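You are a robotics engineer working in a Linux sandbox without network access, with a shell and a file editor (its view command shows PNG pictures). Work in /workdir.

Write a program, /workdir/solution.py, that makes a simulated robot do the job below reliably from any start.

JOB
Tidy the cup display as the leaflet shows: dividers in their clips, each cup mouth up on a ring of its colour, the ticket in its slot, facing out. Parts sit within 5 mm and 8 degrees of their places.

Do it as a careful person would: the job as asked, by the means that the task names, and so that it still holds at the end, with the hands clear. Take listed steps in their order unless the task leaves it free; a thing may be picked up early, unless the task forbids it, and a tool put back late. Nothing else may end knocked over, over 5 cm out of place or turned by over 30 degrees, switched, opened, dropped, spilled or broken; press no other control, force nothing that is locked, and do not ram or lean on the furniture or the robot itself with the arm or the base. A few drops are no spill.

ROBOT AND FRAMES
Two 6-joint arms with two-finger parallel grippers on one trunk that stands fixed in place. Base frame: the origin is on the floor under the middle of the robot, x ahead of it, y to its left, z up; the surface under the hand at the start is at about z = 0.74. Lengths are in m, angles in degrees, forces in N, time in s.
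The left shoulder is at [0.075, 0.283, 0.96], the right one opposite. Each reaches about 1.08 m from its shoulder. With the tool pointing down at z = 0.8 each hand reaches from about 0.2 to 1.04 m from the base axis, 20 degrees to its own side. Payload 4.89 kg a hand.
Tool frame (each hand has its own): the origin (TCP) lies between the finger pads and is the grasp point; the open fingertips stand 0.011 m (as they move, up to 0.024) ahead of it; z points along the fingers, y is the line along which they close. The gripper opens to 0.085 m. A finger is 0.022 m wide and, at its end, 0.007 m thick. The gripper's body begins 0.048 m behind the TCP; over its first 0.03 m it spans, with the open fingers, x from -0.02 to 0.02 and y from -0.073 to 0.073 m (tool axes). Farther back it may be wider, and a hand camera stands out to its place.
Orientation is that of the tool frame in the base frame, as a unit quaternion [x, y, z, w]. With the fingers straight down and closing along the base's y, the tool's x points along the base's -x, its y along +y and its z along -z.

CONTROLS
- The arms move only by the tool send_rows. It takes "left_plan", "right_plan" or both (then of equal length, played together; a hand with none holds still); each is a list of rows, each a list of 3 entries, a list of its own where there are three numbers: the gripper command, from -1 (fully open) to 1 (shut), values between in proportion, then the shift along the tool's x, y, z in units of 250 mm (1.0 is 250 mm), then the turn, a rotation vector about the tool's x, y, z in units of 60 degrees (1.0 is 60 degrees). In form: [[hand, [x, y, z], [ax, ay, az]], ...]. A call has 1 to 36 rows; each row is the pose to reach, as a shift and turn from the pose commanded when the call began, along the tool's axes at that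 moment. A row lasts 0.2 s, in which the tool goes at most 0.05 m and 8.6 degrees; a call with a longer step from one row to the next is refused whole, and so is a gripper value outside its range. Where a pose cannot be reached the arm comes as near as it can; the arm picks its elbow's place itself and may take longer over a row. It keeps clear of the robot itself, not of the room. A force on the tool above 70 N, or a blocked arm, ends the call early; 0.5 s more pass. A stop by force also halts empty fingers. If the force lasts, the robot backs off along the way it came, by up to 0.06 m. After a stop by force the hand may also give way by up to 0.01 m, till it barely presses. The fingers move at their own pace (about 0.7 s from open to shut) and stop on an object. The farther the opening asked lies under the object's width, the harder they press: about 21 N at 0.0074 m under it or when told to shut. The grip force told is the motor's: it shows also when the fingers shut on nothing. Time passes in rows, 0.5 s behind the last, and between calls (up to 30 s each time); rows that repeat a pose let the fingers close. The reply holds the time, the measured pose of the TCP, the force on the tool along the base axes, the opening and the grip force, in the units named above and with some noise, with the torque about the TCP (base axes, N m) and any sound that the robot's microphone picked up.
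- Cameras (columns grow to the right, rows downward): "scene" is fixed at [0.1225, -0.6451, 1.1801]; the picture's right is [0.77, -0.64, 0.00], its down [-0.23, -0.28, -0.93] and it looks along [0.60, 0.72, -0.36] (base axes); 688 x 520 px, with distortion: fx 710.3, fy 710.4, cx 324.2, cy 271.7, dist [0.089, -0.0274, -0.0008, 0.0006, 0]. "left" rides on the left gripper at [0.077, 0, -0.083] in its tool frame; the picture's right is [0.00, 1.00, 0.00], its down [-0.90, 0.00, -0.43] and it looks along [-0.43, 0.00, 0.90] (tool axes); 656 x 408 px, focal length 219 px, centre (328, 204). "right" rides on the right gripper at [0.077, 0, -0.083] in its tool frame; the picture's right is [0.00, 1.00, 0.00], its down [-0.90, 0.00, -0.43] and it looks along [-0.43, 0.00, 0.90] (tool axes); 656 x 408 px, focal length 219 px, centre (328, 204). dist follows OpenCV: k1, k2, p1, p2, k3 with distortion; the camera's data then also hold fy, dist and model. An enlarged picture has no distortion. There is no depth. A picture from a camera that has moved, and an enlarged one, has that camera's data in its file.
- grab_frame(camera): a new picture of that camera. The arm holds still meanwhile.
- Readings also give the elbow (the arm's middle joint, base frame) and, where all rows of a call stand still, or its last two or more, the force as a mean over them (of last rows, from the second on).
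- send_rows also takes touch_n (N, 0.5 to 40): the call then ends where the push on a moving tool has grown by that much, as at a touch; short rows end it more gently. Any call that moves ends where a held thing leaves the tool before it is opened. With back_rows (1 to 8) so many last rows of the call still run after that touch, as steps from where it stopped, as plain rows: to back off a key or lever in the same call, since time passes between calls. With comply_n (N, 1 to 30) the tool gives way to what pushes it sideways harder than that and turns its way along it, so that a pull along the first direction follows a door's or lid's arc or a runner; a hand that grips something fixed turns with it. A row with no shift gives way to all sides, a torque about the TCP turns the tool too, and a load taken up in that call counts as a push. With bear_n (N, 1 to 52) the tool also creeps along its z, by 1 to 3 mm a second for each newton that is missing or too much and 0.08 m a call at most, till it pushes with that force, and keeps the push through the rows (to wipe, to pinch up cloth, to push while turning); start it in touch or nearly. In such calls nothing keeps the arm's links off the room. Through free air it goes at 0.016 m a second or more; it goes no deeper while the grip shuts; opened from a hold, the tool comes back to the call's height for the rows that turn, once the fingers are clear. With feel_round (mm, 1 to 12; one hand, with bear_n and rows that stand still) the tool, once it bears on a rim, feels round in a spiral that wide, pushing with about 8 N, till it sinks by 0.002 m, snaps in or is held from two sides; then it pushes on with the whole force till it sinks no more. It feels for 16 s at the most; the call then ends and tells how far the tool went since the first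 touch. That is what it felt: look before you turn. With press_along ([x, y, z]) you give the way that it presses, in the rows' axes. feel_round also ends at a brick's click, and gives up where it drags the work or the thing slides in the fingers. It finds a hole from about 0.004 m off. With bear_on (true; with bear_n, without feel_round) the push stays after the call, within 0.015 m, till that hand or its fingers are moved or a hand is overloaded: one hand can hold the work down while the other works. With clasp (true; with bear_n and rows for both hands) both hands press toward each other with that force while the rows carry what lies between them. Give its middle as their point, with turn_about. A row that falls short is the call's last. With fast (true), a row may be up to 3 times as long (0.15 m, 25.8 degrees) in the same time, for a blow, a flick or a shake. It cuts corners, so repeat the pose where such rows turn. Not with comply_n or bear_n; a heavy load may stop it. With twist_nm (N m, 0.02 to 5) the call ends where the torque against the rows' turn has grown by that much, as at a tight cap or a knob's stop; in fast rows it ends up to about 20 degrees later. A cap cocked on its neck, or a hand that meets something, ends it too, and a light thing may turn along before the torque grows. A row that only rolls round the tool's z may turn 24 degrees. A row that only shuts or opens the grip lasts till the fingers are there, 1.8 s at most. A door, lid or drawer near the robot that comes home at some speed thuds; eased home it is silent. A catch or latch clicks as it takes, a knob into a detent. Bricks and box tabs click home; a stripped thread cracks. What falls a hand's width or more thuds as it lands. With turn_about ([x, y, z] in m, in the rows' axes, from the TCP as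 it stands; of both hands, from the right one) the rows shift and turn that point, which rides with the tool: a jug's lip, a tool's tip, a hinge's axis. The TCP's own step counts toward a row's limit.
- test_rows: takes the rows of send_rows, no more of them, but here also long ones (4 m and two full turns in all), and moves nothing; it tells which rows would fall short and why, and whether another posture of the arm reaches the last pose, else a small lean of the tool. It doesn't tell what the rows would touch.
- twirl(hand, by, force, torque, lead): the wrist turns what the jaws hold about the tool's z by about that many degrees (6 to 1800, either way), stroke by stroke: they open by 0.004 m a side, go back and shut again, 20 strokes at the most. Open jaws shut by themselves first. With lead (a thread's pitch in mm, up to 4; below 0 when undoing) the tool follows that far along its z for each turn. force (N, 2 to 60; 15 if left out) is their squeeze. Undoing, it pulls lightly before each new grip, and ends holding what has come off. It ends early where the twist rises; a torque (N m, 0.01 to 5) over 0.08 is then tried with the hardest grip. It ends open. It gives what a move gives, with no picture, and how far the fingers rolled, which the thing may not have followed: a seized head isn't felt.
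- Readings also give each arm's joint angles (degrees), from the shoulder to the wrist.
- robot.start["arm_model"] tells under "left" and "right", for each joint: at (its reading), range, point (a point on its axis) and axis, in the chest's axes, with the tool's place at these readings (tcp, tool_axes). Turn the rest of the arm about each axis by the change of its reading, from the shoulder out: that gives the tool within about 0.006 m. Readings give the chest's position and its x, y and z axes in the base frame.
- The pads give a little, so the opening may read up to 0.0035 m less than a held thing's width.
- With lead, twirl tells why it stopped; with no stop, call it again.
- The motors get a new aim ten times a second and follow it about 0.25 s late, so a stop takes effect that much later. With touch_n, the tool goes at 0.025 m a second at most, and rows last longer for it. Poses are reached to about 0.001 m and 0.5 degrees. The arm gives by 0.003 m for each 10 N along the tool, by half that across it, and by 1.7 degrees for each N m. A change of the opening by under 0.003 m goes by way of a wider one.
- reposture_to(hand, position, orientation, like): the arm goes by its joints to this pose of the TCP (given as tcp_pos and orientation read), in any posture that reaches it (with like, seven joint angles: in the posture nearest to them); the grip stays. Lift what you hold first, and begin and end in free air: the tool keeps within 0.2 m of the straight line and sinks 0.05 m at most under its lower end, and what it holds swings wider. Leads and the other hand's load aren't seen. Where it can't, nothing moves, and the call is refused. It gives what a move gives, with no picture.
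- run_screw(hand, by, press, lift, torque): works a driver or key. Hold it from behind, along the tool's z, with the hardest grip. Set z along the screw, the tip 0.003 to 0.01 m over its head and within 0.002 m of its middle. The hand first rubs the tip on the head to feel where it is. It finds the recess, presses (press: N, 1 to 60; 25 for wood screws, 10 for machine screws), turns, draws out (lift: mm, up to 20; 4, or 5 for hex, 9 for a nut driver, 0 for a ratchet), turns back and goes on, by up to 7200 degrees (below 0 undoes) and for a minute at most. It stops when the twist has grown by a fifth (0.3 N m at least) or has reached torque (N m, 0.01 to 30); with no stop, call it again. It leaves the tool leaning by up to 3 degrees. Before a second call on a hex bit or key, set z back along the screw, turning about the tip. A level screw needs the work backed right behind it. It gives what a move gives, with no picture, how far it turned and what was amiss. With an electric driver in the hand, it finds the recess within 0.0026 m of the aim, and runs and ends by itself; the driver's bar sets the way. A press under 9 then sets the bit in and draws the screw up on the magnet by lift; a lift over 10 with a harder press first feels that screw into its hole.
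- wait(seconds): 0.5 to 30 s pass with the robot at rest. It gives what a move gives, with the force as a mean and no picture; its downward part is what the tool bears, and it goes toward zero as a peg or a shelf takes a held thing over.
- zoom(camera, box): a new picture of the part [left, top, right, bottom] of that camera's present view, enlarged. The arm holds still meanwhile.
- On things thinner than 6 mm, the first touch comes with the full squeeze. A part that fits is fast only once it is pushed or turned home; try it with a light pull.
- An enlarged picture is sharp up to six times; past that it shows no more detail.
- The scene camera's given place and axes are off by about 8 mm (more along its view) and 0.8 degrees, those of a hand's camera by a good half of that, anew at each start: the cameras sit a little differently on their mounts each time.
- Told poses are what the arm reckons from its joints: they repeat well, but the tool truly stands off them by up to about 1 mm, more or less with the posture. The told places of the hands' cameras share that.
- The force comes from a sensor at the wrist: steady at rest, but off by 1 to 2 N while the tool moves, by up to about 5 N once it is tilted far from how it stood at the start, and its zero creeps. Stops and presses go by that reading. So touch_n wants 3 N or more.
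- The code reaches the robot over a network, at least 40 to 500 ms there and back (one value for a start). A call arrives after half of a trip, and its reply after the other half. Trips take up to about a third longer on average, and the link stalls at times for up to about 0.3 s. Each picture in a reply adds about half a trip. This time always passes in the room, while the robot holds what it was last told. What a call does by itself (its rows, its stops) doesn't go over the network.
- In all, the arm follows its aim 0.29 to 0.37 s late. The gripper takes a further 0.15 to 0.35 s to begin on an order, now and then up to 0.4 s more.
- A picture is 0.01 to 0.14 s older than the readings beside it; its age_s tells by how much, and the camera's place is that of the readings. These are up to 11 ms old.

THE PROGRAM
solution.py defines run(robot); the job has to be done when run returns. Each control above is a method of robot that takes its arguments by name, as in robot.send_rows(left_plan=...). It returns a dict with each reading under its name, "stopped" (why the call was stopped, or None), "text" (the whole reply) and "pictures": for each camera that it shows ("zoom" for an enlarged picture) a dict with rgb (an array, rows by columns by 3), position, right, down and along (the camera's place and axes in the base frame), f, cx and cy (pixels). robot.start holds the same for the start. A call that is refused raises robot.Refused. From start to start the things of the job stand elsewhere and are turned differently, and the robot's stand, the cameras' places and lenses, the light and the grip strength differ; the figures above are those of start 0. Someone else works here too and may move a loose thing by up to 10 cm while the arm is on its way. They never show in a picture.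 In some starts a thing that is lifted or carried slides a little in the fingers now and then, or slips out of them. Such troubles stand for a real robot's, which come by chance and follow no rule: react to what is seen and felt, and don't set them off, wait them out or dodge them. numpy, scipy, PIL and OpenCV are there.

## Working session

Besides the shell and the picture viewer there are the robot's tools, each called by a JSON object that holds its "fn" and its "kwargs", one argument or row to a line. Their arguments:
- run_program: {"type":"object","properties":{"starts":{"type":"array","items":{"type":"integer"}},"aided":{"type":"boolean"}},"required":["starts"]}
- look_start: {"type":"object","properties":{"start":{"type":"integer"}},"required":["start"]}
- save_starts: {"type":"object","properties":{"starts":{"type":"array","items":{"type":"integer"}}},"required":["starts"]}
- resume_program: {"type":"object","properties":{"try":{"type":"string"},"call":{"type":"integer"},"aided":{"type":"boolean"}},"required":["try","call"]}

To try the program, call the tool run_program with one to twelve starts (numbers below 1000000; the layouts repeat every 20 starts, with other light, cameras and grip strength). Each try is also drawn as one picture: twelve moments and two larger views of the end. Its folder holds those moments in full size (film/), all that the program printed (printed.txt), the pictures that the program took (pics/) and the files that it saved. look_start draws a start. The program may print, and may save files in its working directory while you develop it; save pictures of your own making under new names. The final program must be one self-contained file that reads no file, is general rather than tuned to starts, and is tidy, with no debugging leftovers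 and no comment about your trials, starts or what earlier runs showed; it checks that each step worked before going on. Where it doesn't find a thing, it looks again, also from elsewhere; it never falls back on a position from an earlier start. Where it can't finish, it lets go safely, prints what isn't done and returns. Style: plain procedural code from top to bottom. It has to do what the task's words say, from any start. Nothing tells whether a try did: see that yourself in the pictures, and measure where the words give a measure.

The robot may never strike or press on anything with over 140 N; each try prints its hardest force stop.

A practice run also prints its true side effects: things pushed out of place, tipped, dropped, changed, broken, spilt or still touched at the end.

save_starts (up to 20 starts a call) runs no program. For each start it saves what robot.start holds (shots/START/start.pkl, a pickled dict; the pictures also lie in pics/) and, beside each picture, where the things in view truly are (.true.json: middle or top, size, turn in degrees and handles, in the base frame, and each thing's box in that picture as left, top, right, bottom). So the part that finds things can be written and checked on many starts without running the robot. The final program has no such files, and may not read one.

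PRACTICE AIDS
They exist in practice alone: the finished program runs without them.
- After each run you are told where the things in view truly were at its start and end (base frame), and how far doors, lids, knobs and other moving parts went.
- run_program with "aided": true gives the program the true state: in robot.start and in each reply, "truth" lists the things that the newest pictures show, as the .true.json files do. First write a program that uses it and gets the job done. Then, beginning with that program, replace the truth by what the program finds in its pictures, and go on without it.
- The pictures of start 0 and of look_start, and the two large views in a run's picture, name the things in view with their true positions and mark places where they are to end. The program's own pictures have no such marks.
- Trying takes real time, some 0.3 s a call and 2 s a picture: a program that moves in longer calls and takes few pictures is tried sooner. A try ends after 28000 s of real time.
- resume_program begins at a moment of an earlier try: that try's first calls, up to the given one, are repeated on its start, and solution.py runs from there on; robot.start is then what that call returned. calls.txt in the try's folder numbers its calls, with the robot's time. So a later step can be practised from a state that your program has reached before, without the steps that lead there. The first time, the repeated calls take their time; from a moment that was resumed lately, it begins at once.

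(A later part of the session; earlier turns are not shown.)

View /workdir/runs/002_start1/pics/000_scene.png

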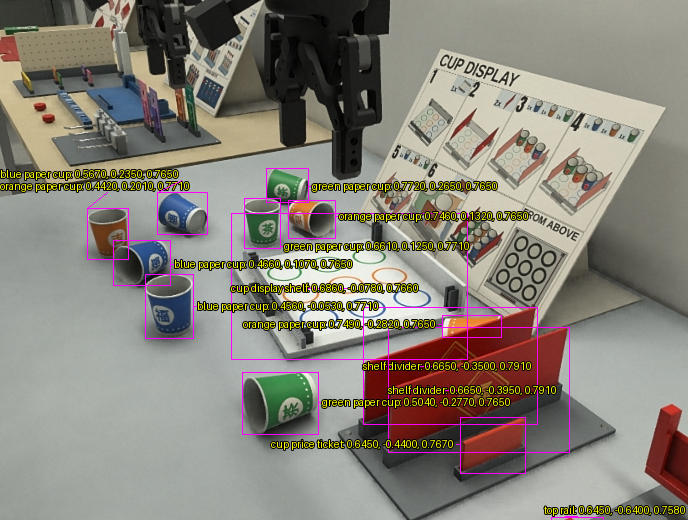

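```bash
cd /workdir; mkdir -p tools view; cat > tools/summ.py <<'E'
import json,pickle,numpy as np
for s in range(20):
    th={}
    for c in ['scene','left','right']:
        for t in json.load(open(f'shots/{s}/pics/000_{c}.true.json'))['things']:
            th[(t['name'],tuple(t['centre']))]=t
    d=pickle.load(open(f'shots/{s}/start.pkl','rb'))
    print('==',s,d['left_tcp_pos'],d['right_tcp_pos'],d['pictures']['scene']['position'],d['pictures']['scene']['along'],d['pictures']['left']['f'],d['pictures']['right']['f'],d['pictures']['left'].get('dist'))
    for k in sorted(th):
        t=th[k]
        print('  ',t['name'],t['centre'],t['size'],t['yaw'],t['tilt'],t['foot_top_z'],{a:b for a,b in t.items() if a not in('name','centre','size','yaw','tilt','foot_top_z','box')} or '')
E
python3 tools/summ.py
```

```text
== 0 [0.5787, 0.3404, 1.086] [0.6183, -0.1975, 1.0618] [ 0.1225 -0.6451  1.1801] [ 0.5964  0.717  -0.3609] 218.7 218.7 None
   blue paper cup [0.478, 0.094, 0.765] [0.057, 0.057, 0.063] -40.0 83 [0.733, 0.796] 
   blue paper cup [0.649, -0.16, 0.771] [0.057, 0.057, 0.063] -16.0 0 [0.74, 0.803] 
   blue paper cup [0.658, 0.346, 0.765] [0.057, 0.057, 0.063] 179.0 83 [0.733, 0.796] 
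   cup display leaflet [0.921, 0.022, 0.873] [0.42, 0.193, 0.265] -91.0 0 [0.74, 1.005] 
   cup display shelf [0.678, 0.023, 0.766] [0.25, 0.242, 0.052] -92.0 0 [0.74, 0.792] 
   cup price ticket [0.645, -0.34, 0.767] [0.07, 0.004, 0.042] -180.0 0 [0.746, 0.788] 
   green paper cup [0.491, -0.097, 0.765] [0.057, 0.057, 0.063] -118.0 83 [0.733, 0.796] 
   green paper cup [0.742, 0.385, 0.765] [0.057, 0.057, 0.063] -90.0 83 [0.733, 0.796] 
   green paper cup [0.889, 0.31, 0.771] [0.057, 0.057, 0.063] 8.0 0 [0.74, 0.803] 
   name plate [0.555, -0.51, 0.764] [0.12, 0.004, 0.036] -90.0 0 [0.746, 0.782] 
   orange paper cup [0.518, 0.33, 0.771] [0.057, 0.057, 0.063] 116.0 0 [0.74, 0.803] 
   orange paper cup [0.666, 0.214, 0.765] [0.057, 0.057, 0.063] 26.0 83 [0.733, 0.796] 
   orange paper cup [0.76, -0.179, 0.765] [0.057, 0.057, 0.063] 54.0 83 [0.733, 0.796] 
   shelf divider [0.665, -0.295, 0.791] [0.21, 0.003, 0.09] 0.0 0 [0.746, 0.836] 
   shelf divider [0.665, -0.25, 0.791] [0.21, 0.003, 0.09] 0.0 0 [0.746, 0.836] 
== 1 [0.5414, 0.1461, 1.0136] [0.5212, -0.3309, 1.048] [ 0.2701 -0.815   1.2345] [ 0.4141  0.7879 -0.4557] 218.7 218.7 None
   blue paper cup [0.456, -0.053, 0.771] [0.057, 0.057, 0.063] -135.0 0 [0.74, 0.803] 
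   blue paper cup [0.466, 0.107, 0.765] [0.057, 0.057, 0.063] -60.0 83 [0.733, 0.796] 
   blue paper cup [0.567, 0.235, 0.765] [0.057, 0.057, 0.063] -153.0 83 [0.733, 0.796] 
   cup display shelf [0.686, -0.078, 0.766] [0.25, 0.242, 0.052] -96.0 0 [0.74, 0.792] 
   cup price ticket [0.645, -0.44, 0.767] [0.07, 0.004, 0.042] -180.0 0 [0.746, 0.788] 
   green paper cup [0.504, -0.277, 0.765] [0.057, 0.057, 0.063] -88.0 83 [0.733, 0.796] 
   green paper cup [0.661, 0.125, 0.771] [0.057, 0.057, 0.063] 85.0 0 [0.74, 0.803] 
   green paper cup [0.772, 0.265, 0.765] [0.057, 0.057, 0.063] -136.0 83 [0.733, 0.796] 
   name plate [0.555, -0.61, 0.764] [0.12, 0.004, 0.036] -90.0 0 [0.746, 0.782] 
   orange paper cup [0.442, 0.201, 0.771] [0.057, 0.057, 0.063] 103.0 0 [0.74, 0.803] 
   orange paper cup [0.746, 0.132, 0.765] [0.057, 0.057, 0.063] 14.0 83 [0.733, 0.796] 
   orange paper cup [0.749, -0.282, 0.765] [0.057, 0.057, 0.063] 43.0 83 [0.733, 0.796] 
   shelf divider [0.665, -0.395, 0.791] [0.21, 0.003, 0.09] 0.0 0 [0.746, 0.836] 
   shelf divider [0.665, -0.35, 0.791] [0.21, 0.003, 0.09] 0.0 0 [0.746, 0.836] 
   top rail [0.645, -0.64, 0.758] [0.224, 0.02, 0.024] -90.0 0 [0.746, 0.77] 
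== 2 [0.6433, 0.1922, 1.0659] [0.5311, -0.1796, 1.0182] [ 0.0518 -0.7285  1.0662] [ 0.6235  0.7521 -0.2134] 218.7 218.7 None
   blue paper cup [0.584, 0.217, 0.765] [0.057, 0.057, 0.063] -77.0 83 [0.733, 0.796] 
   blue paper cup [0.637, 0.315, 0.765] [0.057, 0.057, 0.063] -136.0 83 [0.733, 0.796] 
   blue paper cup [0.661, -0.172, 0.771] [0.057, 0.057, 0.063] -23.0 0 [0.74, 0.803] 
   cup display leaflet [0.926, 0.071, 0.873] [0.42, 0.193, 0.265] -89.0 0 [0.74, 1.005] 
   cup display shelf [0.647, 0.021, 0.766] [0.25, 0.242, 0.052] -96.0 0 [0.74, 0.792] 
   cup price ticket [0.645, -0.34, 0.767] [0.07, 0.004, 0.042] -180.0 0 [0.746, 0.788] 
   green paper cup [0.415, 0.059, 0.771] [0.057, 0.057, 0.063] 75.0 0 [0.74, 0.803] 
   green paper cup [0.562, -0.196, 0.765] [0.057, 0.057, 0.063] -104.0 83 [0.733, 0.796] 
   green paper cup [0.748, 0.339, 0.765] [0.057, 0.057, 0.063] -139.0 83 [0.733, 0.796] 
   name plate [0.555, -0.51, 0.764] [0.12, 0.004, 0.036] -90.0 0 [0.746, 0.782] 
   orange paper cup [0.491, 0.332, 0.771] [0.057, 0.057, 0.063] 93.0 0 [0.74, 0.803] 
   orange paper cup [0.74, 0.222, 0.765] [0.057, 0.057, 0.063] 18.0 83 [0.733, 0.796] 
   orange paper cup [0.774, -0.179, 0.765] [0.057, 0.057, 0.063] 87.0 83 [0.733, 0.796] 
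   shelf divider [0.665, -0.295, 0.791] [0.21, 0.003, 0.09] 0.0 0 [0.746, 0.836] 
   shelf divider [0.665, -0.25, 0.791] [0.21, 0.003, 0.09] 0.0 0 [0.746, 0.836] 
== 3 [0.6873, 0.2901, 1.0456] [0.6577, -0.3413, 1.0315] [ 0.0868 -0.6329  1.2893] [ 0.6025  0.6437 -0.4719] 218.7 218.7 None
   blue paper cup [0.512, 0.151, 0.765] [0.057, 0.057, 0.063] -87.0 83 [0.733, 0.796] 
   blue paper cup [0.614, 0.297, 0.765] [0.057, 0.057, 0.063] -129.0 83 [0.733, 0.796] 
   blue paper cup [0.657, -0.22, 0.771] [0.057, 0.057, 0.063] -20.0 0 [0.74, 0.803] 
   cup display shelf [0.609, -0.034, 0.766] [0.25, 0.242, 0.052] -87.0 0 [0.74, 0.792] 
   cup price ticket [0.645, -0.39, 0.767] [0.07, 0.004, 0.042] -180.0 0 [0.746, 0.788] 
   figure cassette [0.74, -0.59, 0.796] [0.217, 0.025, 0.099] -90.0 0 [0.747, 0.846] 
   green paper cup [0.552, -0.231, 0.765] [0.057, 0.057, 0.063] -112.0 83 [0.733, 0.796] 
   green paper cup [0.642, 0.16, 0.771] [0.057, 0.057, 0.063] -52.0 0 [0.74, 0.803] 
   green paper cup [0.829, 0.275, 0.765] [0.057, 0.057, 0.063] -100.0 83 [0.733, 0.796] 
   name plate [0.555, -0.56, 0.764] [0.12, 0.004, 0.036] -90.0 0 [0.746, 0.782] 
   orange paper cup [0.496, 0.389, 0.771] [0.057, 0.057, 0.063] 15.0 0 [0.74, 0.803] 
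   orange paper cup [0.735, 0.16, 0.765] [0.057, 0.057, 0.063] 2.0 83 [0.733, 0.796] 
   orange paper cup [0.753, -0.221, 0.765] [0.057, 0.057, 0.063] 93.0 83 [0.733, 0.796] 
   shelf divider [0.665, -0.345, 0.791] [0.21, 0.003, 0.09] 0.0 0 [0.746, 0.836] 
   shelf divider [0.665, -0.3, 0.791] [0.21, 0.003, 0.09] 0.0 0 [0.746, 0.836] 
   top rail [0.645, -0.59, 0.758] [0.224, 0.02, 0.024] -90.0 0 [0.746, 0.77] 
== 4 [0.5249, 0.196, 1.0797] [0.6721, -0.3726, 1.0877] [-0.0738 -0.8913  1.2445] [ 0.6615  0.6878 -0.2989] 218.7 218.7 None
   blue paper cup [0.662, 0.166, 0.765] [0.057, 0.057, 0.063] -70.0 83 [0.733, 0.796] 
   blue paper cup [0.739, 0.287, 0.765] [0.057, 0.057, 0.063] -170.0 83 [0.733, 0.796] 
   blue paper cup [0.757, -0.235, 0.771] [0.057, 0.057, 0.063] 175.0 0 [0.74, 0.803] 
   cup display shelf [0.738, -0.018, 0.766] [0.25, 0.242, 0.052] -89.0 0 [0.74, 0.792] 
   cup price ticket [0.745, -0.39, 0.767] [0.07, 0.004, 0.042] -180.0 0 [0.746, 0.788] 
   figure cassette [0.84, -0.59, 0.796] [0.217, 0.025, 0.099] -90.0 0 [0.747, 0.846] 
   green paper cup [0.665, -0.245, 0.765] [0.057, 0.057, 0.063] -85.0 83 [0.733, 0.796] 
   green paper cup [0.877, 0.262, 0.765] [0.057, 0.057, 0.063] -80.0 83 [0.733, 0.796] 
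   green paper cup [1.018, 0.293, 0.771] [0.057, 0.057, 0.063] 149.0 0 [0.74, 0.803] 
   name plate [0.655, -0.56, 0.764] [0.12, 0.004, 0.036] -90.0 0 [0.746, 0.782] 
   orange paper cup [0.546, 0.13, 0.771] [0.057, 0.057, 0.063] -88.0 0 [0.74, 0.803] 
   orange paper cup [0.812, 0.167, 0.765] [0.057, 0.057, 0.063] -18.0 83 [0.733, 0.796] 
   orange paper cup [0.856, -0.21, 0.765] [0.057, 0.057, 0.063] 78.0 83 [0.733, 0.796] 
   shelf divider [0.765, -0.345, 0.791] [0.21, 0.003, 0.09] 0.0 0 [0.746, 0.836] 
   shelf divider [0.765, -0.3, 0.791] [0.21, 0.003, 0.09] 0.0 0 [0.746, 0.836] 
   top rail [0.745, -0.59, 0.758] [0.224, 0.02, 0.024] -90.0 0 [0.746, 0.77] 
== 5 [0.5546, 0.3205, 1.0025] [0.5525, -0.0929, 1.0723] [ 0.2511 -0.6362  1.2875] [ 0.3696  0.7782 -0.5078] 218.7 218.7 None
   blue paper cup [0.543, -0.113, 0.771] [0.057, 0.057, 0.063] -11.0 0 [0.74, 0.803] 
   blue paper cup [0.547, 0.26, 0.765] [0.057, 0.057, 0.063] -91.0 83 [0.733, 0.796] 
   blue paper cup [0.663, 0.414, 0.765] [0.057, 0.057, 0.063] -179.0 83 [0.733, 0.796] 
   cup display shelf [0.636, 0.084, 0.766] [0.25, 0.242, 0.052] -92.0 0 [0.74, 0.792] 
   cup price ticket [0.645, -0.29, 0.767] [0.07, 0.004, 0.042] -180.0 0 [0.746, 0.788] 
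   green paper cup [0.45, -0.019, 0.765] [0.057, 0.057, 0.063] -133.0 83 [0.733, 0.796] 
   green paper cup [0.544, 0.398, 0.771] [0.057, 0.057, 0.063] 164.0 0 [0.74, 0.803] 
   green paper cup [0.794, 0.401, 0.765] [0.057, 0.057, 0.063] -111.0 83 [0.733, 0.796] 
   orange paper cup [0.684, -0.11, 0.765] [0.057, 0.057, 0.063] 73.0 83 [0.733, 0.796] 
   orange paper cup [0.706, 0.274, 0.765] [0.057, 0.057, 0.063] 2.0 83 [0.733, 0.796] 
   orange paper cup [0.734, 0.525, 0.771] [0.057, 0.057, 0.063] 12.0 0 [0.74, 0.803] 
   shelf divider [0.665, -0.245, 0.791] [0.21, 0.003, 0.09] 0.0 0 [0.746, 0.836] 
   shelf divider [0.665, -0.2, 0.791] [0.21, 0.003, 0.09] 0.0 0 [0.746, 0.836] 
== 6 [0.5626, 0.277, 1.0079] [0.5688, -0.1825, 1.0789] [ 0.2292 -0.716   1.1948] [ 0.4603  0.7932 -0.3988] 218.7 218.7 None
   blue paper cup [0.412, -0.121, 0.771] [0.057, 0.057, 0.063] 133.0 0 [0.74, 0.803] 
   blue paper cup [0.468, 0.16, 0.765] [0.057, 0.057, 0.063] -37.0 83 [0.733, 0.796] 
   blue paper cup [0.66, 0.351, 0.765] [0.057, 0.057, 0.063] -154.0 83 [0.733, 0.796] 
   cup display shelf [0.669, 0.014, 0.766] [0.25, 0.242, 0.052] -89.0 0 [0.74, 0.792] 
   cup price ticket [0.645, -0.34, 0.767] [0.07, 0.004, 0.042] -180.0 0 [0.746, 0.788] 
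   green paper cup [0.621, -0.169, 0.765] [0.057, 0.057, 0.063] -103.0 83 [0.733, 0.796] 
   green paper cup [0.648, 0.205, 0.771] [0.057, 0.057, 0.063] -52.0 0 [0.74, 0.803] 
   green paper cup [0.772, 0.345, 0.765] [0.057, 0.057, 0.063] -140.0 83 [0.733, 0.796] 
   orange paper cup [0.461, 0.33, 0.771] [0.057, 0.057, 0.063] -91.0 0 [0.74, 0.803] 
   orange paper cup [0.745, 0.214, 0.765] [0.057, 0.057, 0.063] -3.0 83 [0.733, 0.796] 
   orange paper cup [0.749, -0.172, 0.765] [0.057, 0.057, 0.063] 72.0 83 [0.733, 0.796] 
   shelf divider [0.665, -0.295, 0.791] [0.21, 0.003, 0.09] 0.0 0 [0.746, 0.836] 
   shelf divider [0.665, -0.25, 0.791] [0.21, 0.003, 0.09] 0.0 0 [0.746, 0.836] 
== 7 [0.6593, 0.4392, 1.0317] [0.5536, -0.0892, 1.0256] [ 0.144  -0.9303  1.3857] [ 0.3686  0.8252 -0.428 ] 218.7 218.7 None
   blue paper cup [0.522, 0.299, 0.765] [0.057, 0.057, 0.063] -61.0 83 [0.733, 0.796] 
   blue paper cup [0.655, -0.077, 0.771] [0.057, 0.057, 0.063] 163.0 0 [0.74, 0.803] 
   blue paper cup [0.658, 0.433, 0.765] [0.057, 0.057, 0.063] -174.0 83 [0.733, 0.796] 
   cup display leaflet [0.926, 0.142, 0.873] [0.42, 0.193, 0.265] -90.0 0 [0.74, 1.005] 
   cup display shelf [0.562, 0.113, 0.766] [0.25, 0.242, 0.052] 178.0 0 [0.74, 0.792] 
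   cup price ticket [0.645, -0.24, 0.767] [0.07, 0.004, 0.042] -180.0 0 [0.746, 0.788] 
   green paper cup [0.511, -0.082, 0.765] [0.057, 0.057, 0.063] -114.0 83 [0.733, 0.796] 
   green paper cup [0.664, 0.306, 0.771] [0.057, 0.057, 0.063] -63.0 0 [0.74, 0.803] 
   green paper cup [0.829, 0.448, 0.765] [0.057, 0.057, 0.063] -93.0 83 [0.733, 0.796] 
   name plate [0.555, -0.41, 0.764] [0.12, 0.004, 0.036] -90.0 0 [0.746, 0.782] 
   orange paper cup [0.409, 0.417, 0.771] [0.057, 0.057, 0.063] 127.0 0 [0.74, 0.803] 
   orange paper cup [0.768, -0.052, 0.765] [0.057, 0.057, 0.063] 86.0 83 [0.733, 0.796] 
   orange paper cup [0.77, 0.317, 0.765] [0.057, 0.057, 0.063] -10.0 83 [0.733, 0.796] 
   shelf divider [0.665, -0.195, 0.791] [0.21, 0.003, 0.09] 0.0 0 [0.746, 0.836] 
   shelf divider [0.665, -0.15, 0.791] [0.21, 0.003, 0.09] 0.0 0 [0.746, 0.836] 
== 8 [0.6209, 0.2866, 1.0652] [0.6348, -0.2215, 1.0027] [ 0.0522 -0.7135  1.2091] [ 0.5928  0.7315 -0.3369] 218.7 218.7 None
   blue paper cup [0.613, 0.273, 0.765] [0.057, 0.057, 0.063] -80.0 83 [0.733, 0.796] 
   blue paper cup [0.619, 0.392, 0.765] [0.057, 0.057, 0.063] -156.0 83 [0.733, 0.796] 
   blue paper cup [0.866, -0.215, 0.771] [0.057, 0.057, 0.063] 20.0 0 [0.74, 0.803] 
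   cup display shelf [0.647, 0.087, 0.766] [0.25, 0.242, 0.052] -88.0 0 [0.74, 0.792] 
   cup price ticket [0.645, -0.29, 0.767] [0.07, 0.004, 0.042] -180.0 0 [0.746, 0.788] 
   figure cassette [0.74, -0.49, 0.796] [0.217, 0.025, 0.099] -90.0 0 [0.747, 0.846] 
   green paper cup [0.387, 0.27, 0.771] [0.057, 0.057, 0.063] -178.0 0 [0.74, 0.803] 
   green paper cup [0.598, -0.149, 0.765] [0.057, 0.057, 0.063] -84.0 83 [0.733, 0.796] 
   green paper cup [0.748, 0.419, 0.765] [0.057, 0.057, 0.063] -115.0 83 [0.733, 0.796] 
   name plate [0.555, -0.46, 0.764] [0.12, 0.004, 0.036] -90.0 0 [0.746, 0.782] 
   orange paper cup [0.381, 0.159, 0.771] [0.057, 0.057, 0.063] 12.0 0 [0.74, 0.803] 
   orange paper cup [0.694, -0.117, 0.765] [0.057, 0.057, 0.063] 110.0 83 [0.733, 0.796] 
   orange paper cup [0.724, 0.283, 0.765] [0.057, 0.057, 0.063] 11.0 83 [0.733, 0.796] 
   shelf divider [0.665, -0.245, 0.791] [0.21, 0.003, 0.09] 0.0 0 [0.746, 0.836] 
   shelf divider [0.665, -0.2, 0.791] [0.21, 0.003, 0.09] 0.0 0 [0.746, 0.836] 
   top rail [0.645, -0.49, 0.758] [0.224, 0.02, 0.024] -90.0 0 [0.746, 0.77] 
== 9 [0.5114, 0.2301, 1.0772] [0.6248, -0.2696, 1.0194] [ 0.2936 -0.779   1.0934] [ 0.3991  0.8766 -0.269 ] 218.7 218.7 None
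   blue paper cup [0.524, 0.204, 0.765] [0.057, 0.057, 0.063] -92.0 83 [0.733, 0.796] 
   blue paper cup [0.536, 0.339, 0.765] [0.057, 0.057, 0.063] -174.0 83 [0.733, 0.796] 
   blue paper cup [0.667, -0.165, 0.771] [0.057, 0.057, 0.063] -20.0 0 [0.74, 0.803] 
   cup display shelf [0.621, 0.021, 0.766] [0.25, 0.242, 0.052] -89.0 0 [0.74, 0.792] 
   cup price ticket [0.645, -0.34, 0.767] [0.07, 0.004, 0.042] -180.0 0 [0.746, 0.788] 
   figure cassette [0.74, -0.54, 0.796] [0.217, 0.025, 0.099] -90.0 0 [0.747, 0.846] 
   green paper cup [0.556, -0.177, 0.765] [0.057, 0.057, 0.063] -97.0 83 [0.733, 0.796] 
   green paper cup [0.659, 0.213, 0.771] [0.057, 0.057, 0.063] -51.0 0 [0.74, 0.803] 
   green paper cup [0.8, 0.323, 0.765] [0.057, 0.057, 0.063] -141.0 83 [0.733, 0.796] 
   name plate [0.555, -0.51, 0.764] [0.12, 0.004, 0.036] -90.0 0 [0.746, 0.782] 
   orange paper cup [0.445, 0.363, 0.771] [0.057, 0.057, 0.063] 45.0 0 [0.74, 0.803] 
   orange paper cup [0.755, 0.209, 0.765] [0.057, 0.057, 0.063] 26.0 83 [0.733, 0.796] 
   orange paper cup [0.762, -0.175, 0.765] [0.057, 0.057, 0.063] 80.0 83 [0.733, 0.796] 
   shelf divider [0.665, -0.295, 0.791] [0.21, 0.003, 0.09] 0.0 0 [0.746, 0.836] 
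   shelf divider [0.665, -0.25, 0.791] [0.21, 0.003, 0.09] 0.0 0 [0.746, 0.836] 
   top rail [0.645, -0.54, 0.758] [0.224, 0.02, 0.024] -90.0 0 [0.746, 0.77] 
== 10 [0.5651, 0.2411, 1.0648] [0.6139, -0.3113, 1.0826] [ 0.0596 -0.5865  1.2187] [ 0.6525  0.6418 -0.4028] 218.7 218.7 None
   blue paper cup [0.521, 0.219, 0.765] [0.057, 0.057, 0.063] -41.0 83 [0.733, 0.796] 
   blue paper cup [0.641, 0.354, 0.765] [0.057, 0.057, 0.063] -149.0 83 [0.733, 0.796] 
   blue paper cup [0.648, -0.173, 0.771] [0.057, 0.057, 0.063] -22.0 0 [0.74, 0.803] 
   cup display shelf [0.614, 0.015, 0.766] [0.25, 0.242, 0.052] -88.0 0 [0.74, 0.792] 
   cup price ticket [0.645, -0.34, 0.767] [0.07, 0.004, 0.042] -180.0 0 [0.746, 0.788] 
   figure cassette [0.74, -0.54, 0.796] [0.217, 0.025, 0.099] -90.0 0 [0.747, 0.846] 
   green paper cup [0.428, -0.122, 0.765] [0.057, 0.057, 0.063] -71.0 83 [0.733, 0.796] 
   green paper cup [0.663, 0.21, 0.771] [0.057, 0.057, 0.063] -50.0 0 [0.74, 0.803] 
   green paper cup [0.786, 0.357, 0.765] [0.057, 0.057, 0.063] -137.0 83 [0.733, 0.796] 
   name plate [0.555, -0.51, 0.764] [0.12, 0.004, 0.036] -90.0 0 [0.746, 0.782] 
   orange paper cup [0.528, 0.327, 0.771] [0.057, 0.057, 0.063] 118.0 0 [0.74, 0.803] 
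   orange paper cup [0.743, -0.198, 0.765] [0.057, 0.057, 0.063] 78.0 83 [0.733, 0.796] 
   orange paper cup [0.767, 0.23, 0.765] [0.057, 0.057, 0.063] -20.0 83 [0.733, 0.796] 
   shelf divider [0.665, -0.295, 0.791] [0.21, 0.003, 0.09] 0.0 0 [0.746, 0.836] 
   shelf divider [0.665, -0.25, 0.791] [0.21, 0.003, 0.09] 0.0 0 [0.746, 0.836] 
   top rail [0.645, -0.54, 0.758] [0.224, 0.02, 0.024] -90.0 0 [0.746, 0.77] 
== 11 [0.6265, 0.233, 1.0107] [0.5379, -0.1575, 1.0729] [-0.0557 -0.6524  1.2009] [ 0.6652  0.6667 -0.3362] 218.7 218.7 None
   blue paper cup [0.518, 0.31, 0.765] [0.057, 0.057, 0.063] -132.0 83 [0.733, 0.796] 
   blue paper cup [0.529, 0.193, 0.765] [0.057, 0.057, 0.063] -87.0 83 [0.733, 0.796] 
   blue paper cup [0.65, -0.18, 0.771] [0.057, 0.057, 0.063] 170.0 0 [0.74, 0.803] 
   cup display leaflet [0.923, 0.03, 0.873] [0.42, 0.193, 0.265] -88.0 0 [0.74, 1.005] 
   cup display shelf [0.654, 0.014, 0.766] [0.25, 0.242, 0.052] -86.0 0 [0.74, 0.792] 
   cup price ticket [0.645, -0.34, 0.767] [0.07, 0.004, 0.042] -180.0 0 [0.746, 0.788] 
   green paper cup [0.416, 0.356, 0.771] [0.057, 0.057, 0.063] 83.0 0 [0.74, 0.803] 
   green paper cup [0.541, -0.176, 0.765] [0.057, 0.057, 0.063] -103.0 83 [0.733, 0.796] 
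   green paper cup [0.791, 0.295, 0.765] [0.057, 0.057, 0.063] -79.0 83 [0.733, 0.796] 
   orange paper cup [0.41, 0.245, 0.771] [0.057, 0.057, 0.063] 44.0 0 [0.74, 0.803] 
   orange paper cup [0.693, 0.218, 0.765] [0.057, 0.057, 0.063] 11.0 83 [0.733, 0.796] 
   orange paper cup [0.748, -0.17, 0.765] [0.057, 0.057, 0.063] 83.0 83 [0.733, 0.796] 
   shelf divider [0.665, -0.295, 0.791] [0.21, 0.003, 0.09] 0.0 0 [0.746, 0.836] 
   shelf divider [0.665, -0.25, 0.791] [0.21, 0.003, 0.09] 0.0 0 [0.746, 0.836] 
== 12 [0.5327, 0.1747, 1.0169] [0.6804, -0.3089, 1.0549] [ 0.0884 -0.7175  1.2985] [ 0.532   0.7234 -0.44  ] 218.7 218.7 None
   blue paper cup [0.555, 0.258, 0.765] [0.057, 0.057, 0.063] -66.0 83 [0.733, 0.796] 
   blue paper cup [0.565, -0.173, 0.771] [0.057, 0.057, 0.063] 89.0 0 [0.74, 0.803] 
   blue paper cup [0.66, 0.327, 0.765] [0.057, 0.057, 0.063] -164.0 83 [0.733, 0.796] 
   cup display shelf [0.684, 0.015, 0.766] [0.25, 0.242, 0.052] -91.0 0 [0.74, 0.792] 
   cup price ticket [0.645, -0.34, 0.767] [0.07, 0.004, 0.042] -180.0 0 [0.746, 0.788] 
   figure cassette [0.74, -0.54, 0.796] [0.217, 0.025, 0.099] -90.0 0 [0.747, 0.846] 
   green paper cup [0.37, 0.19, 0.771] [0.057, 0.057, 0.063] 5.0 0 [0.74, 0.803] 
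   green paper cup [0.44, -0.057, 0.765] [0.057, 0.057, 0.063] -111.0 83 [0.733, 0.796] 
   green paper cup [0.817, 0.337, 0.765] [0.057, 0.057, 0.063] -91.0 83 [0.733, 0.796] 
   name plate [0.555, -0.51, 0.764] [0.12, 0.004, 0.036] -90.0 0 [0.746, 0.782] 
   orange paper cup [0.516, 0.366, 0.771] [0.057, 0.057, 0.063] 94.0 0 [0.74, 0.803] 
   orange paper cup [0.677, -0.177, 0.765] [0.057, 0.057, 0.063] 85.0 83 [0.733, 0.796] 
   orange paper cup [0.733, 0.219, 0.765] [0.057, 0.057, 0.063] 21.0 83 [0.733, 0.796] 
   shelf divider [0.665, -0.295, 0.791] [0.21, 0.003, 0.09] 0.0 0 [0.746, 0.836] 
   shelf divider [0.665, -0.25, 0.791] [0.21, 0.003, 0.09] 0.0 0 [0.746, 0.836] 
   top rail [0.645, -0.54, 0.758] [0.224, 0.02, 0.024] -90.0 0 [0.746, 0.77] 
== 13 [0.5423, 0.3199, 1.0539] [0.6123, -0.1402, 0.9836] [ 0.2282 -0.6757  1.1484] [ 0.4772  0.8123 -0.3353] 218.7 218.7 None
   blue paper cup [0.457, 0.147, 0.765] [0.057, 0.057, 0.063] -101.0 83 [0.733, 0.796] 
   blue paper cup [0.645, -0.121, 0.771] [0.057, 0.057, 0.063] -17.0 0 [0.74, 0.803] 
   blue paper cup [0.661, 0.402, 0.765] [0.057, 0.057, 0.063] -161.0 83 [0.733, 0.796] 
   cup display leaflet [0.934, 0.07, 0.873] [0.42, 0.193, 0.265] -90.0 0 [0.74, 1.005] 
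   cup display shelf [0.671, 0.072, 0.766] [0.25, 0.242, 0.052] 176.0 0 [0.74, 0.792] 
   cup price ticket [0.645, -0.29, 0.767] [0.07, 0.004, 0.042] -180.0 0 [0.746, 0.788] 
   figure cassette [0.74, -0.49, 0.796] [0.217, 0.025, 0.099] -90.0 0 [0.747, 0.846] 
   green paper cup [0.541, -0.111, 0.765] [0.057, 0.057, 0.063] -71.0 83 [0.733, 0.796] 
   green paper cup [0.663, 0.263, 0.771] [0.057, 0.057, 0.063] -43.0 0 [0.74, 0.803] 
   green paper cup [0.834, 0.397, 0.765] [0.057, 0.057, 0.063] -89.0 83 [0.733, 0.796] 
   name plate [0.555, -0.46, 0.764] [0.12, 0.004, 0.036] -90.0 0 [0.746, 0.782] 
   orange paper cup [0.529, 0.386, 0.771] [0.057, 0.057, 0.063] 119.0 0 [0.74, 0.803] 
   orange paper cup [0.742, -0.131, 0.765] [0.057, 0.057, 0.063] 94.0 83 [0.733, 0.796] 
   orange paper cup [0.788, 0.286, 0.765] [0.057, 0.057, 0.063] -1.0 83 [0.733, 0.796] 
   shelf divider [0.665, -0.245, 0.791] [0.21, 0.003, 0.09] 0.0 0 [0.746, 0.836] 
   shelf divider [0.665, -0.2, 0.791] [0.21, 0.003, 0.09] 0.0 0 [0.746, 0.836] 
== 14 [0.7139, 0.2522, 0.9944] [0.5269, -0.1931, 0.9932] [-0.1537 -0.8176  1.3756] [ 0.6111  0.663  -0.4323] 218.7 218.7 None
   blue paper cup [0.475, -0.289, 0.771] [0.057, 0.057, 0.063] 31.0 0 [0.74, 0.803] 
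   blue paper cup [0.557, 0.25, 0.765] [0.057, 0.057, 0.063] -99.0 83 [0.733, 0.796] 
   blue paper cup [0.583, 0.356, 0.765] [0.057, 0.057, 0.063] -140.0 83 [0.733, 0.796] 
   cup display leaflet [0.916, 0.04, 0.873] [0.42, 0.193, 0.265] -90.0 0 [0.74, 1.005] 
   cup display shelf [0.596, 0.028, 0.766] [0.25, 0.242, 0.052] -89.0 0 [0.74, 0.792] 
   cup price ticket [0.645, -0.34, 0.767] [0.07, 0.004, 0.042] -180.0 0 [0.746, 0.788] 
   green paper cup [0.488, -0.19, 0.765] [0.057, 0.057, 0.063] -76.0 83 [0.733, 0.796] 
   green paper cup [0.663, 0.21, 0.771] [0.057, 0.057, 0.063] -50.0 0 [0.74, 0.803] 
   green paper cup [0.823, 0.332, 0.765] [0.057, 0.057, 0.063] -108.0 83 [0.733, 0.796] 
   name plate [0.555, -0.51, 0.764] [0.12, 0.004, 0.036] -90.0 0 [0.746, 0.782] 
   orange paper cup [0.409, 0.271, 0.771] [0.057, 0.057, 0.063] 18.0 0 [0.74, 0.803] 
   orange paper cup [0.723, -0.184, 0.765] [0.057, 0.057, 0.063] 63.0 83 [0.733, 0.796] 
   orange paper cup [0.766, 0.176, 0.765] [0.057, 0.057, 0.063] 5.0 83 [0.733, 0.796] 
   shelf divider [0.665, -0.295, 0.791] [0.21, 0.003, 0.09] 0.0 0 [0.746, 0.836] 
   shelf divider [0.665, -0.25, 0.791] [0.21, 0.003, 0.09] 0.0 0 [0.746, 0.836] 
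   top rail [0.645, -0.54, 0.758] [0.224, 0.02, 0.024] -90.0 0 [0.746, 0.77] 
== 15 [0.578, 0.282, 1.0828] [0.629, -0.2006, 0.9823] [ 0.3022 -0.6816  1.1751] [ 0.4027  0.8344 -0.3762] 218.7 218.7 None
   blue paper cup [0.585, 0.25, 0.765] [0.057, 0.057, 0.063] -66.0 83 [0.733, 0.796] 
   blue paper cup [0.654, 0.364, 0.765] [0.057, 0.057, 0.063] -137.0 83 [0.733, 0.796] 
   blue paper cup [0.717, -0.108, 0.771] [0.057, 0.057, 0.063] -22.0 0 [0.74, 0.803] 
   cup display shelf [0.606, 0.071, 0.766] [0.25, 0.242, 0.052] 180.0 0 [0.74, 0.792] 
   cup price ticket [0.695, -0.29, 0.767] [0.07, 0.004, 0.042] -180.0 0 [0.746, 0.788] 
   figure cassette [0.79, -0.49, 0.796] [0.217, 0.025, 0.099] -90.0 0 [0.747, 0.846] 
   green paper cup [0.609, -0.118, 0.765] [0.057, 0.057, 0.063] -93.0 83 [0.733, 0.796] 
   green paper cup [0.701, 0.263, 0.771] [0.057, 0.057, 0.063] 49.0 0 [0.74, 0.803] 
   green paper cup [0.804, 0.38, 0.765] [0.057, 0.057, 0.063] -146.0 83 [0.733, 0.796] 
   name plate [0.605, -0.46, 0.764] [0.12, 0.004, 0.036] -90.0 0 [0.746, 0.782] 
   orange paper cup [0.641, 0.493, 0.771] [0.057, 0.057, 0.063] 71.0 0 [0.74, 0.803] 
   orange paper cup [0.789, 0.245, 0.765] [0.057, 0.057, 0.063] -4.0 83 [0.733, 0.796] 
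   orange paper cup [0.808, -0.12, 0.765] [0.057, 0.057, 0.063] 80.0 83 [0.733, 0.796] 
   shelf divider [0.715, -0.245, 0.791] [0.21, 0.003, 0.09] 0.0 0 [0.746, 0.836] 
   shelf divider [0.715, -0.2, 0.791] [0.21, 0.003, 0.09] 0.0 0 [0.746, 0.836] 
   top rail [0.695, -0.49, 0.758] [0.224, 0.02, 0.024] -90.0 0 [0.746, 0.77] 
== 16 [0.6716, 0.3747, 1.0052] [0.5459, -0.1281, 1.0291] [ 0.1996 -0.723   1.1259] [ 0.4118  0.8587 -0.3051] 218.7 218.7 None
   blue paper cup [0.462, 0.104, 0.771] [0.057, 0.057, 0.063] 105.0 0 [0.74, 0.803] 
   blue paper cup [0.651, 0.268, 0.765] [0.057, 0.057, 0.063] -82.0 83 [0.733, 0.796] 
   blue paper cup [0.707, 0.397, 0.765] [0.057, 0.057, 0.063] -176.0 83 [0.733, 0.796] 
   cup display shelf [0.693, 0.076, 0.766] [0.25, 0.242, 0.052] -85.0 0 [0.74, 0.792] 
   cup price ticket [0.695, -0.29, 0.767] [0.07, 0.004, 0.042] -180.0 0 [0.746, 0.788] 
   green paper cup [0.461, 0.359, 0.771] [0.057, 0.057, 0.063] 14.0 0 [0.74, 0.803] 
   green paper cup [0.596, -0.138, 0.765] [0.057, 0.057, 0.063] -106.0 83 [0.733, 0.796] 
   green paper cup [0.807, 0.425, 0.765] [0.057, 0.057, 0.063] -109.0 83 [0.733, 0.796] 
   name plate [0.605, -0.46, 0.764] [0.12, 0.004, 0.036] -90.0 0 [0.746, 0.782] 
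   orange paper cup [0.523, 0.268, 0.771] [0.057, 0.057, 0.063] -130.0 0 [0.74, 0.803] 
   orange paper cup [0.786, 0.286, 0.765] [0.057, 0.057, 0.063] 4.0 83 [0.733, 0.796] 
   orange paper cup [0.807, -0.13, 0.765] [0.057, 0.057, 0.063] 72.0 83 [0.733, 0.796] 
   shelf divider [0.715, -0.245, 0.791] [0.21, 0.003, 0.09] 0.0 0 [0.746, 0.836] 
   shelf divider [0.715, -0.2, 0.791] [0.21, 0.003, 0.09] 0.0 0 [0.746, 0.836] 
== 17 [0.5288, 0.1865, 1.0462] [0.5834, -0.318, 1.0328] [ 0.1736 -0.7447  1.1816] [ 0.5498  0.7448 -0.3781] 218.7 218.7 None
   blue paper cup [0.569, 0.144, 0.765] [0.057, 0.057, 0.063] -79.0 83 [0.733, 0.796] 
   blue paper cup [0.678, -0.261, 0.771] [0.057, 0.057, 0.063] -74.0 0 [0.74, 0.803] 
   blue paper cup [0.685, 0.173, 0.765] [0.057, 0.057, 0.063] -139.0 83 [0.733, 0.796] 
   cup display shelf [0.674, -0.072, 0.766] [0.25, 0.242, 0.052] -94.0 0 [0.74, 0.792] 
   cup price ticket [0.695, -0.44, 0.767] [0.07, 0.004, 0.042] -180.0 0 [0.746, 0.788] 
   green paper cup [0.565, -0.284, 0.765] [0.057, 0.057, 0.063] -113.0 83 [0.733, 0.796] 
   green paper cup [0.687, 0.329, 0.771] [0.057, 0.057, 0.063] -111.0 0 [0.74, 0.803] 
   green paper cup [0.785, 0.287, 0.765] [0.057, 0.057, 0.063] -89.0 83 [0.733, 0.796] 
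   name plate [0.605, -0.61, 0.764] [0.12, 0.004, 0.036] -90.0 0 [0.746, 0.782] 
   orange paper cup [0.47, 0.267, 0.771] [0.057, 0.057, 0.063] 127.0 0 [0.74, 0.803] 
   orange paper cup [0.792, -0.287, 0.765] [0.057, 0.057, 0.063] 61.0 83 [0.733, 0.796] 
   orange paper cup [0.816, 0.115, 0.765] [0.057, 0.057, 0.063] 3.0 83 [0.733, 0.796] 
   shelf divider [0.715, -0.395, 0.791] [0.21, 0.003, 0.09] 0.0 0 [0.746, 0.836] 
   shelf divider [0.715, -0.35, 0.791] [0.21, 0.003, 0.09] 0.0 0 [0.746, 0.836] 
   top rail [0.695, -0.64, 0.758] [0.224, 0.02, 0.024] -90.0 0 [0.746, 0.77] 
== 18 [0.4974, 0.2584, 1.0761] [0.5124, -0.2268, 1.0709] [ 0.1074 -0.4949  1.2101] [ 0.6932  0.6047 -0.3921] 218.7 218.7 None
   blue paper cup [0.563, 0.166, 0.765] [0.057, 0.057, 0.063] -55.0 83 [0.733, 0.796] 
   blue paper cup [0.684, -0.114, 0.771] [0.057, 0.057, 0.063] -109.0 0 [0.74, 0.803] 
   blue paper cup [0.74, 0.374, 0.765] [0.057, 0.057, 0.063] -156.0 83 [0.733, 0.796] 
   cup display shelf [0.758, 0.066, 0.766] [0.25, 0.242, 0.052] -89.0 0 [0.74, 0.792] 
   cup price ticket [0.745, -0.29, 0.767] [0.07, 0.004, 0.042] -180.0 0 [0.746, 0.788] 
   green paper cup [0.539, -0.071, 0.765] [0.057, 0.057, 0.063] -97.0 83 [0.733, 0.796] 
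   green paper cup [0.722, 0.265, 0.771] [0.057, 0.057, 0.063] -54.0 0 [0.74, 0.803] 
   green paper cup [0.865, 0.363, 0.765] [0.057, 0.057, 0.063] -111.0 83 [0.733, 0.796] 
   name plate [0.655, -0.46, 0.764] [0.12, 0.004, 0.036] -90.0 0 [0.746, 0.782] 
   orange paper cup [0.835, -0.119, 0.765] [0.057, 0.057, 0.063] 90.0 83 [0.733, 0.796] 
   orange paper cup [0.865, 0.272, 0.765] [0.057, 0.057, 0.063] -2.0 83 [0.733, 0.796] 
   orange paper cup [0.889, 0.482, 0.771] [0.057, 0.057, 0.063] -143.0 0 [0.74, 0.803] 
   shelf divider [0.765, -0.245, 0.791] [0.21, 0.003, 0.09] 0.0 0 [0.746, 0.836] 
   shelf divider [0.765, -0.2, 0.791] [0.21, 0.003, 0.09] 0.0 0 [0.746, 0.836] 
== 19 [0.5626, 0.272, 1.0537] [0.7022, -0.2391, 0.9874] [ 0.2233 -0.7005  1.2248] [ 0.4562  0.7793 -0.4296] 218.7 218.7 None
   blue paper cup [0.545, 0.26, 0.765] [0.057, 0.057, 0.063] -65.0 83 [0.733, 0.796] 
   blue paper cup [0.652, 0.341, 0.765] [0.057, 0.057, 0.063] -173.0 83 [0.733, 0.796] 
   blue paper cup [0.664, -0.163, 0.771] [0.057, 0.057, 0.063] -25.0 0 [0.74, 0.803] 
   cup display leaflet [0.913, -0.017, 0.873] [0.42, 0.193, 0.265] -89.0 0 [0.74, 1.005] 
   cup display shelf [0.605, 0.022, 0.766] [0.25, 0.242, 0.052] 93.0 0 [0.74, 0.792] 
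   cup price ticket [0.645, -0.34, 0.767] [0.07, 0.004, 0.042] -180.0 0 [0.746, 0.788] 
   figure cassette [0.74, -0.54, 0.796] [0.217, 0.025, 0.099] -90.0 0 [0.747, 0.846] 
   green paper cup [0.564, -0.184, 0.765] [0.057, 0.057, 0.063] -90.0 83 [0.733, 0.796] 
   green paper cup [0.656, 0.212, 0.771] [0.057, 0.057, 0.063] -45.0 0 [0.74, 0.803] 
   green paper cup [0.843, 0.311, 0.765] [0.057, 0.057, 0.063] -107.0 83 [0.733, 0.796] 
   name plate [0.555, -0.51, 0.764] [0.12, 0.004, 0.036] -90.0 0 [0.746, 0.782] 
   orange paper cup [0.541, 0.373, 0.771] [0.057, 0.057, 0.063] 101.0 0 [0.74, 0.803] 
   orange paper cup [0.748, 0.228, 0.765] [0.057, 0.057, 0.063] 7.0 83 [0.733, 0.796] 
   orange paper cup [0.758, -0.17, 0.765] [0.057, 0.057, 0.063] 80.0 83 [0.733, 0.796] 
   shelf divider [0.665, -0.295, 0.791] [0.21, 0.003, 0.09] 0.0 0 [0.746, 0.836] 
   shelf divider [0.665, -0.25, 0.791] [0.21, 0.003, 0.09] 0.0 0 [0.746, 0.836] 
```

```bash
cd /workdir; python3 -c "
import pickle,numpy as np,cv2
for part in range(2):
  ims=[]
  for s in range(part*10,part*10+10):
    d=pickle.load(open(f'shots/{s}/start.pkl','rb'))
    im=d['pictures']['scene']['rgb'][:,:,::-1].copy(); im=cv2.resize(im,(516,390),interpolation=cv2.INTER_AREA)
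    cv2.putText(im,str(s),(5,25),0,0.9,(0,0,255),2); ims.append(im)
  ims+= [np.zeros_like(ims[0])]*2
  cv2.imwrite(f'view/scenes{part}.png',np.vstack([np.hstack(ims[i*4:i*4+4]) for i in range(3)]))
"
```

```text
(no output)
```

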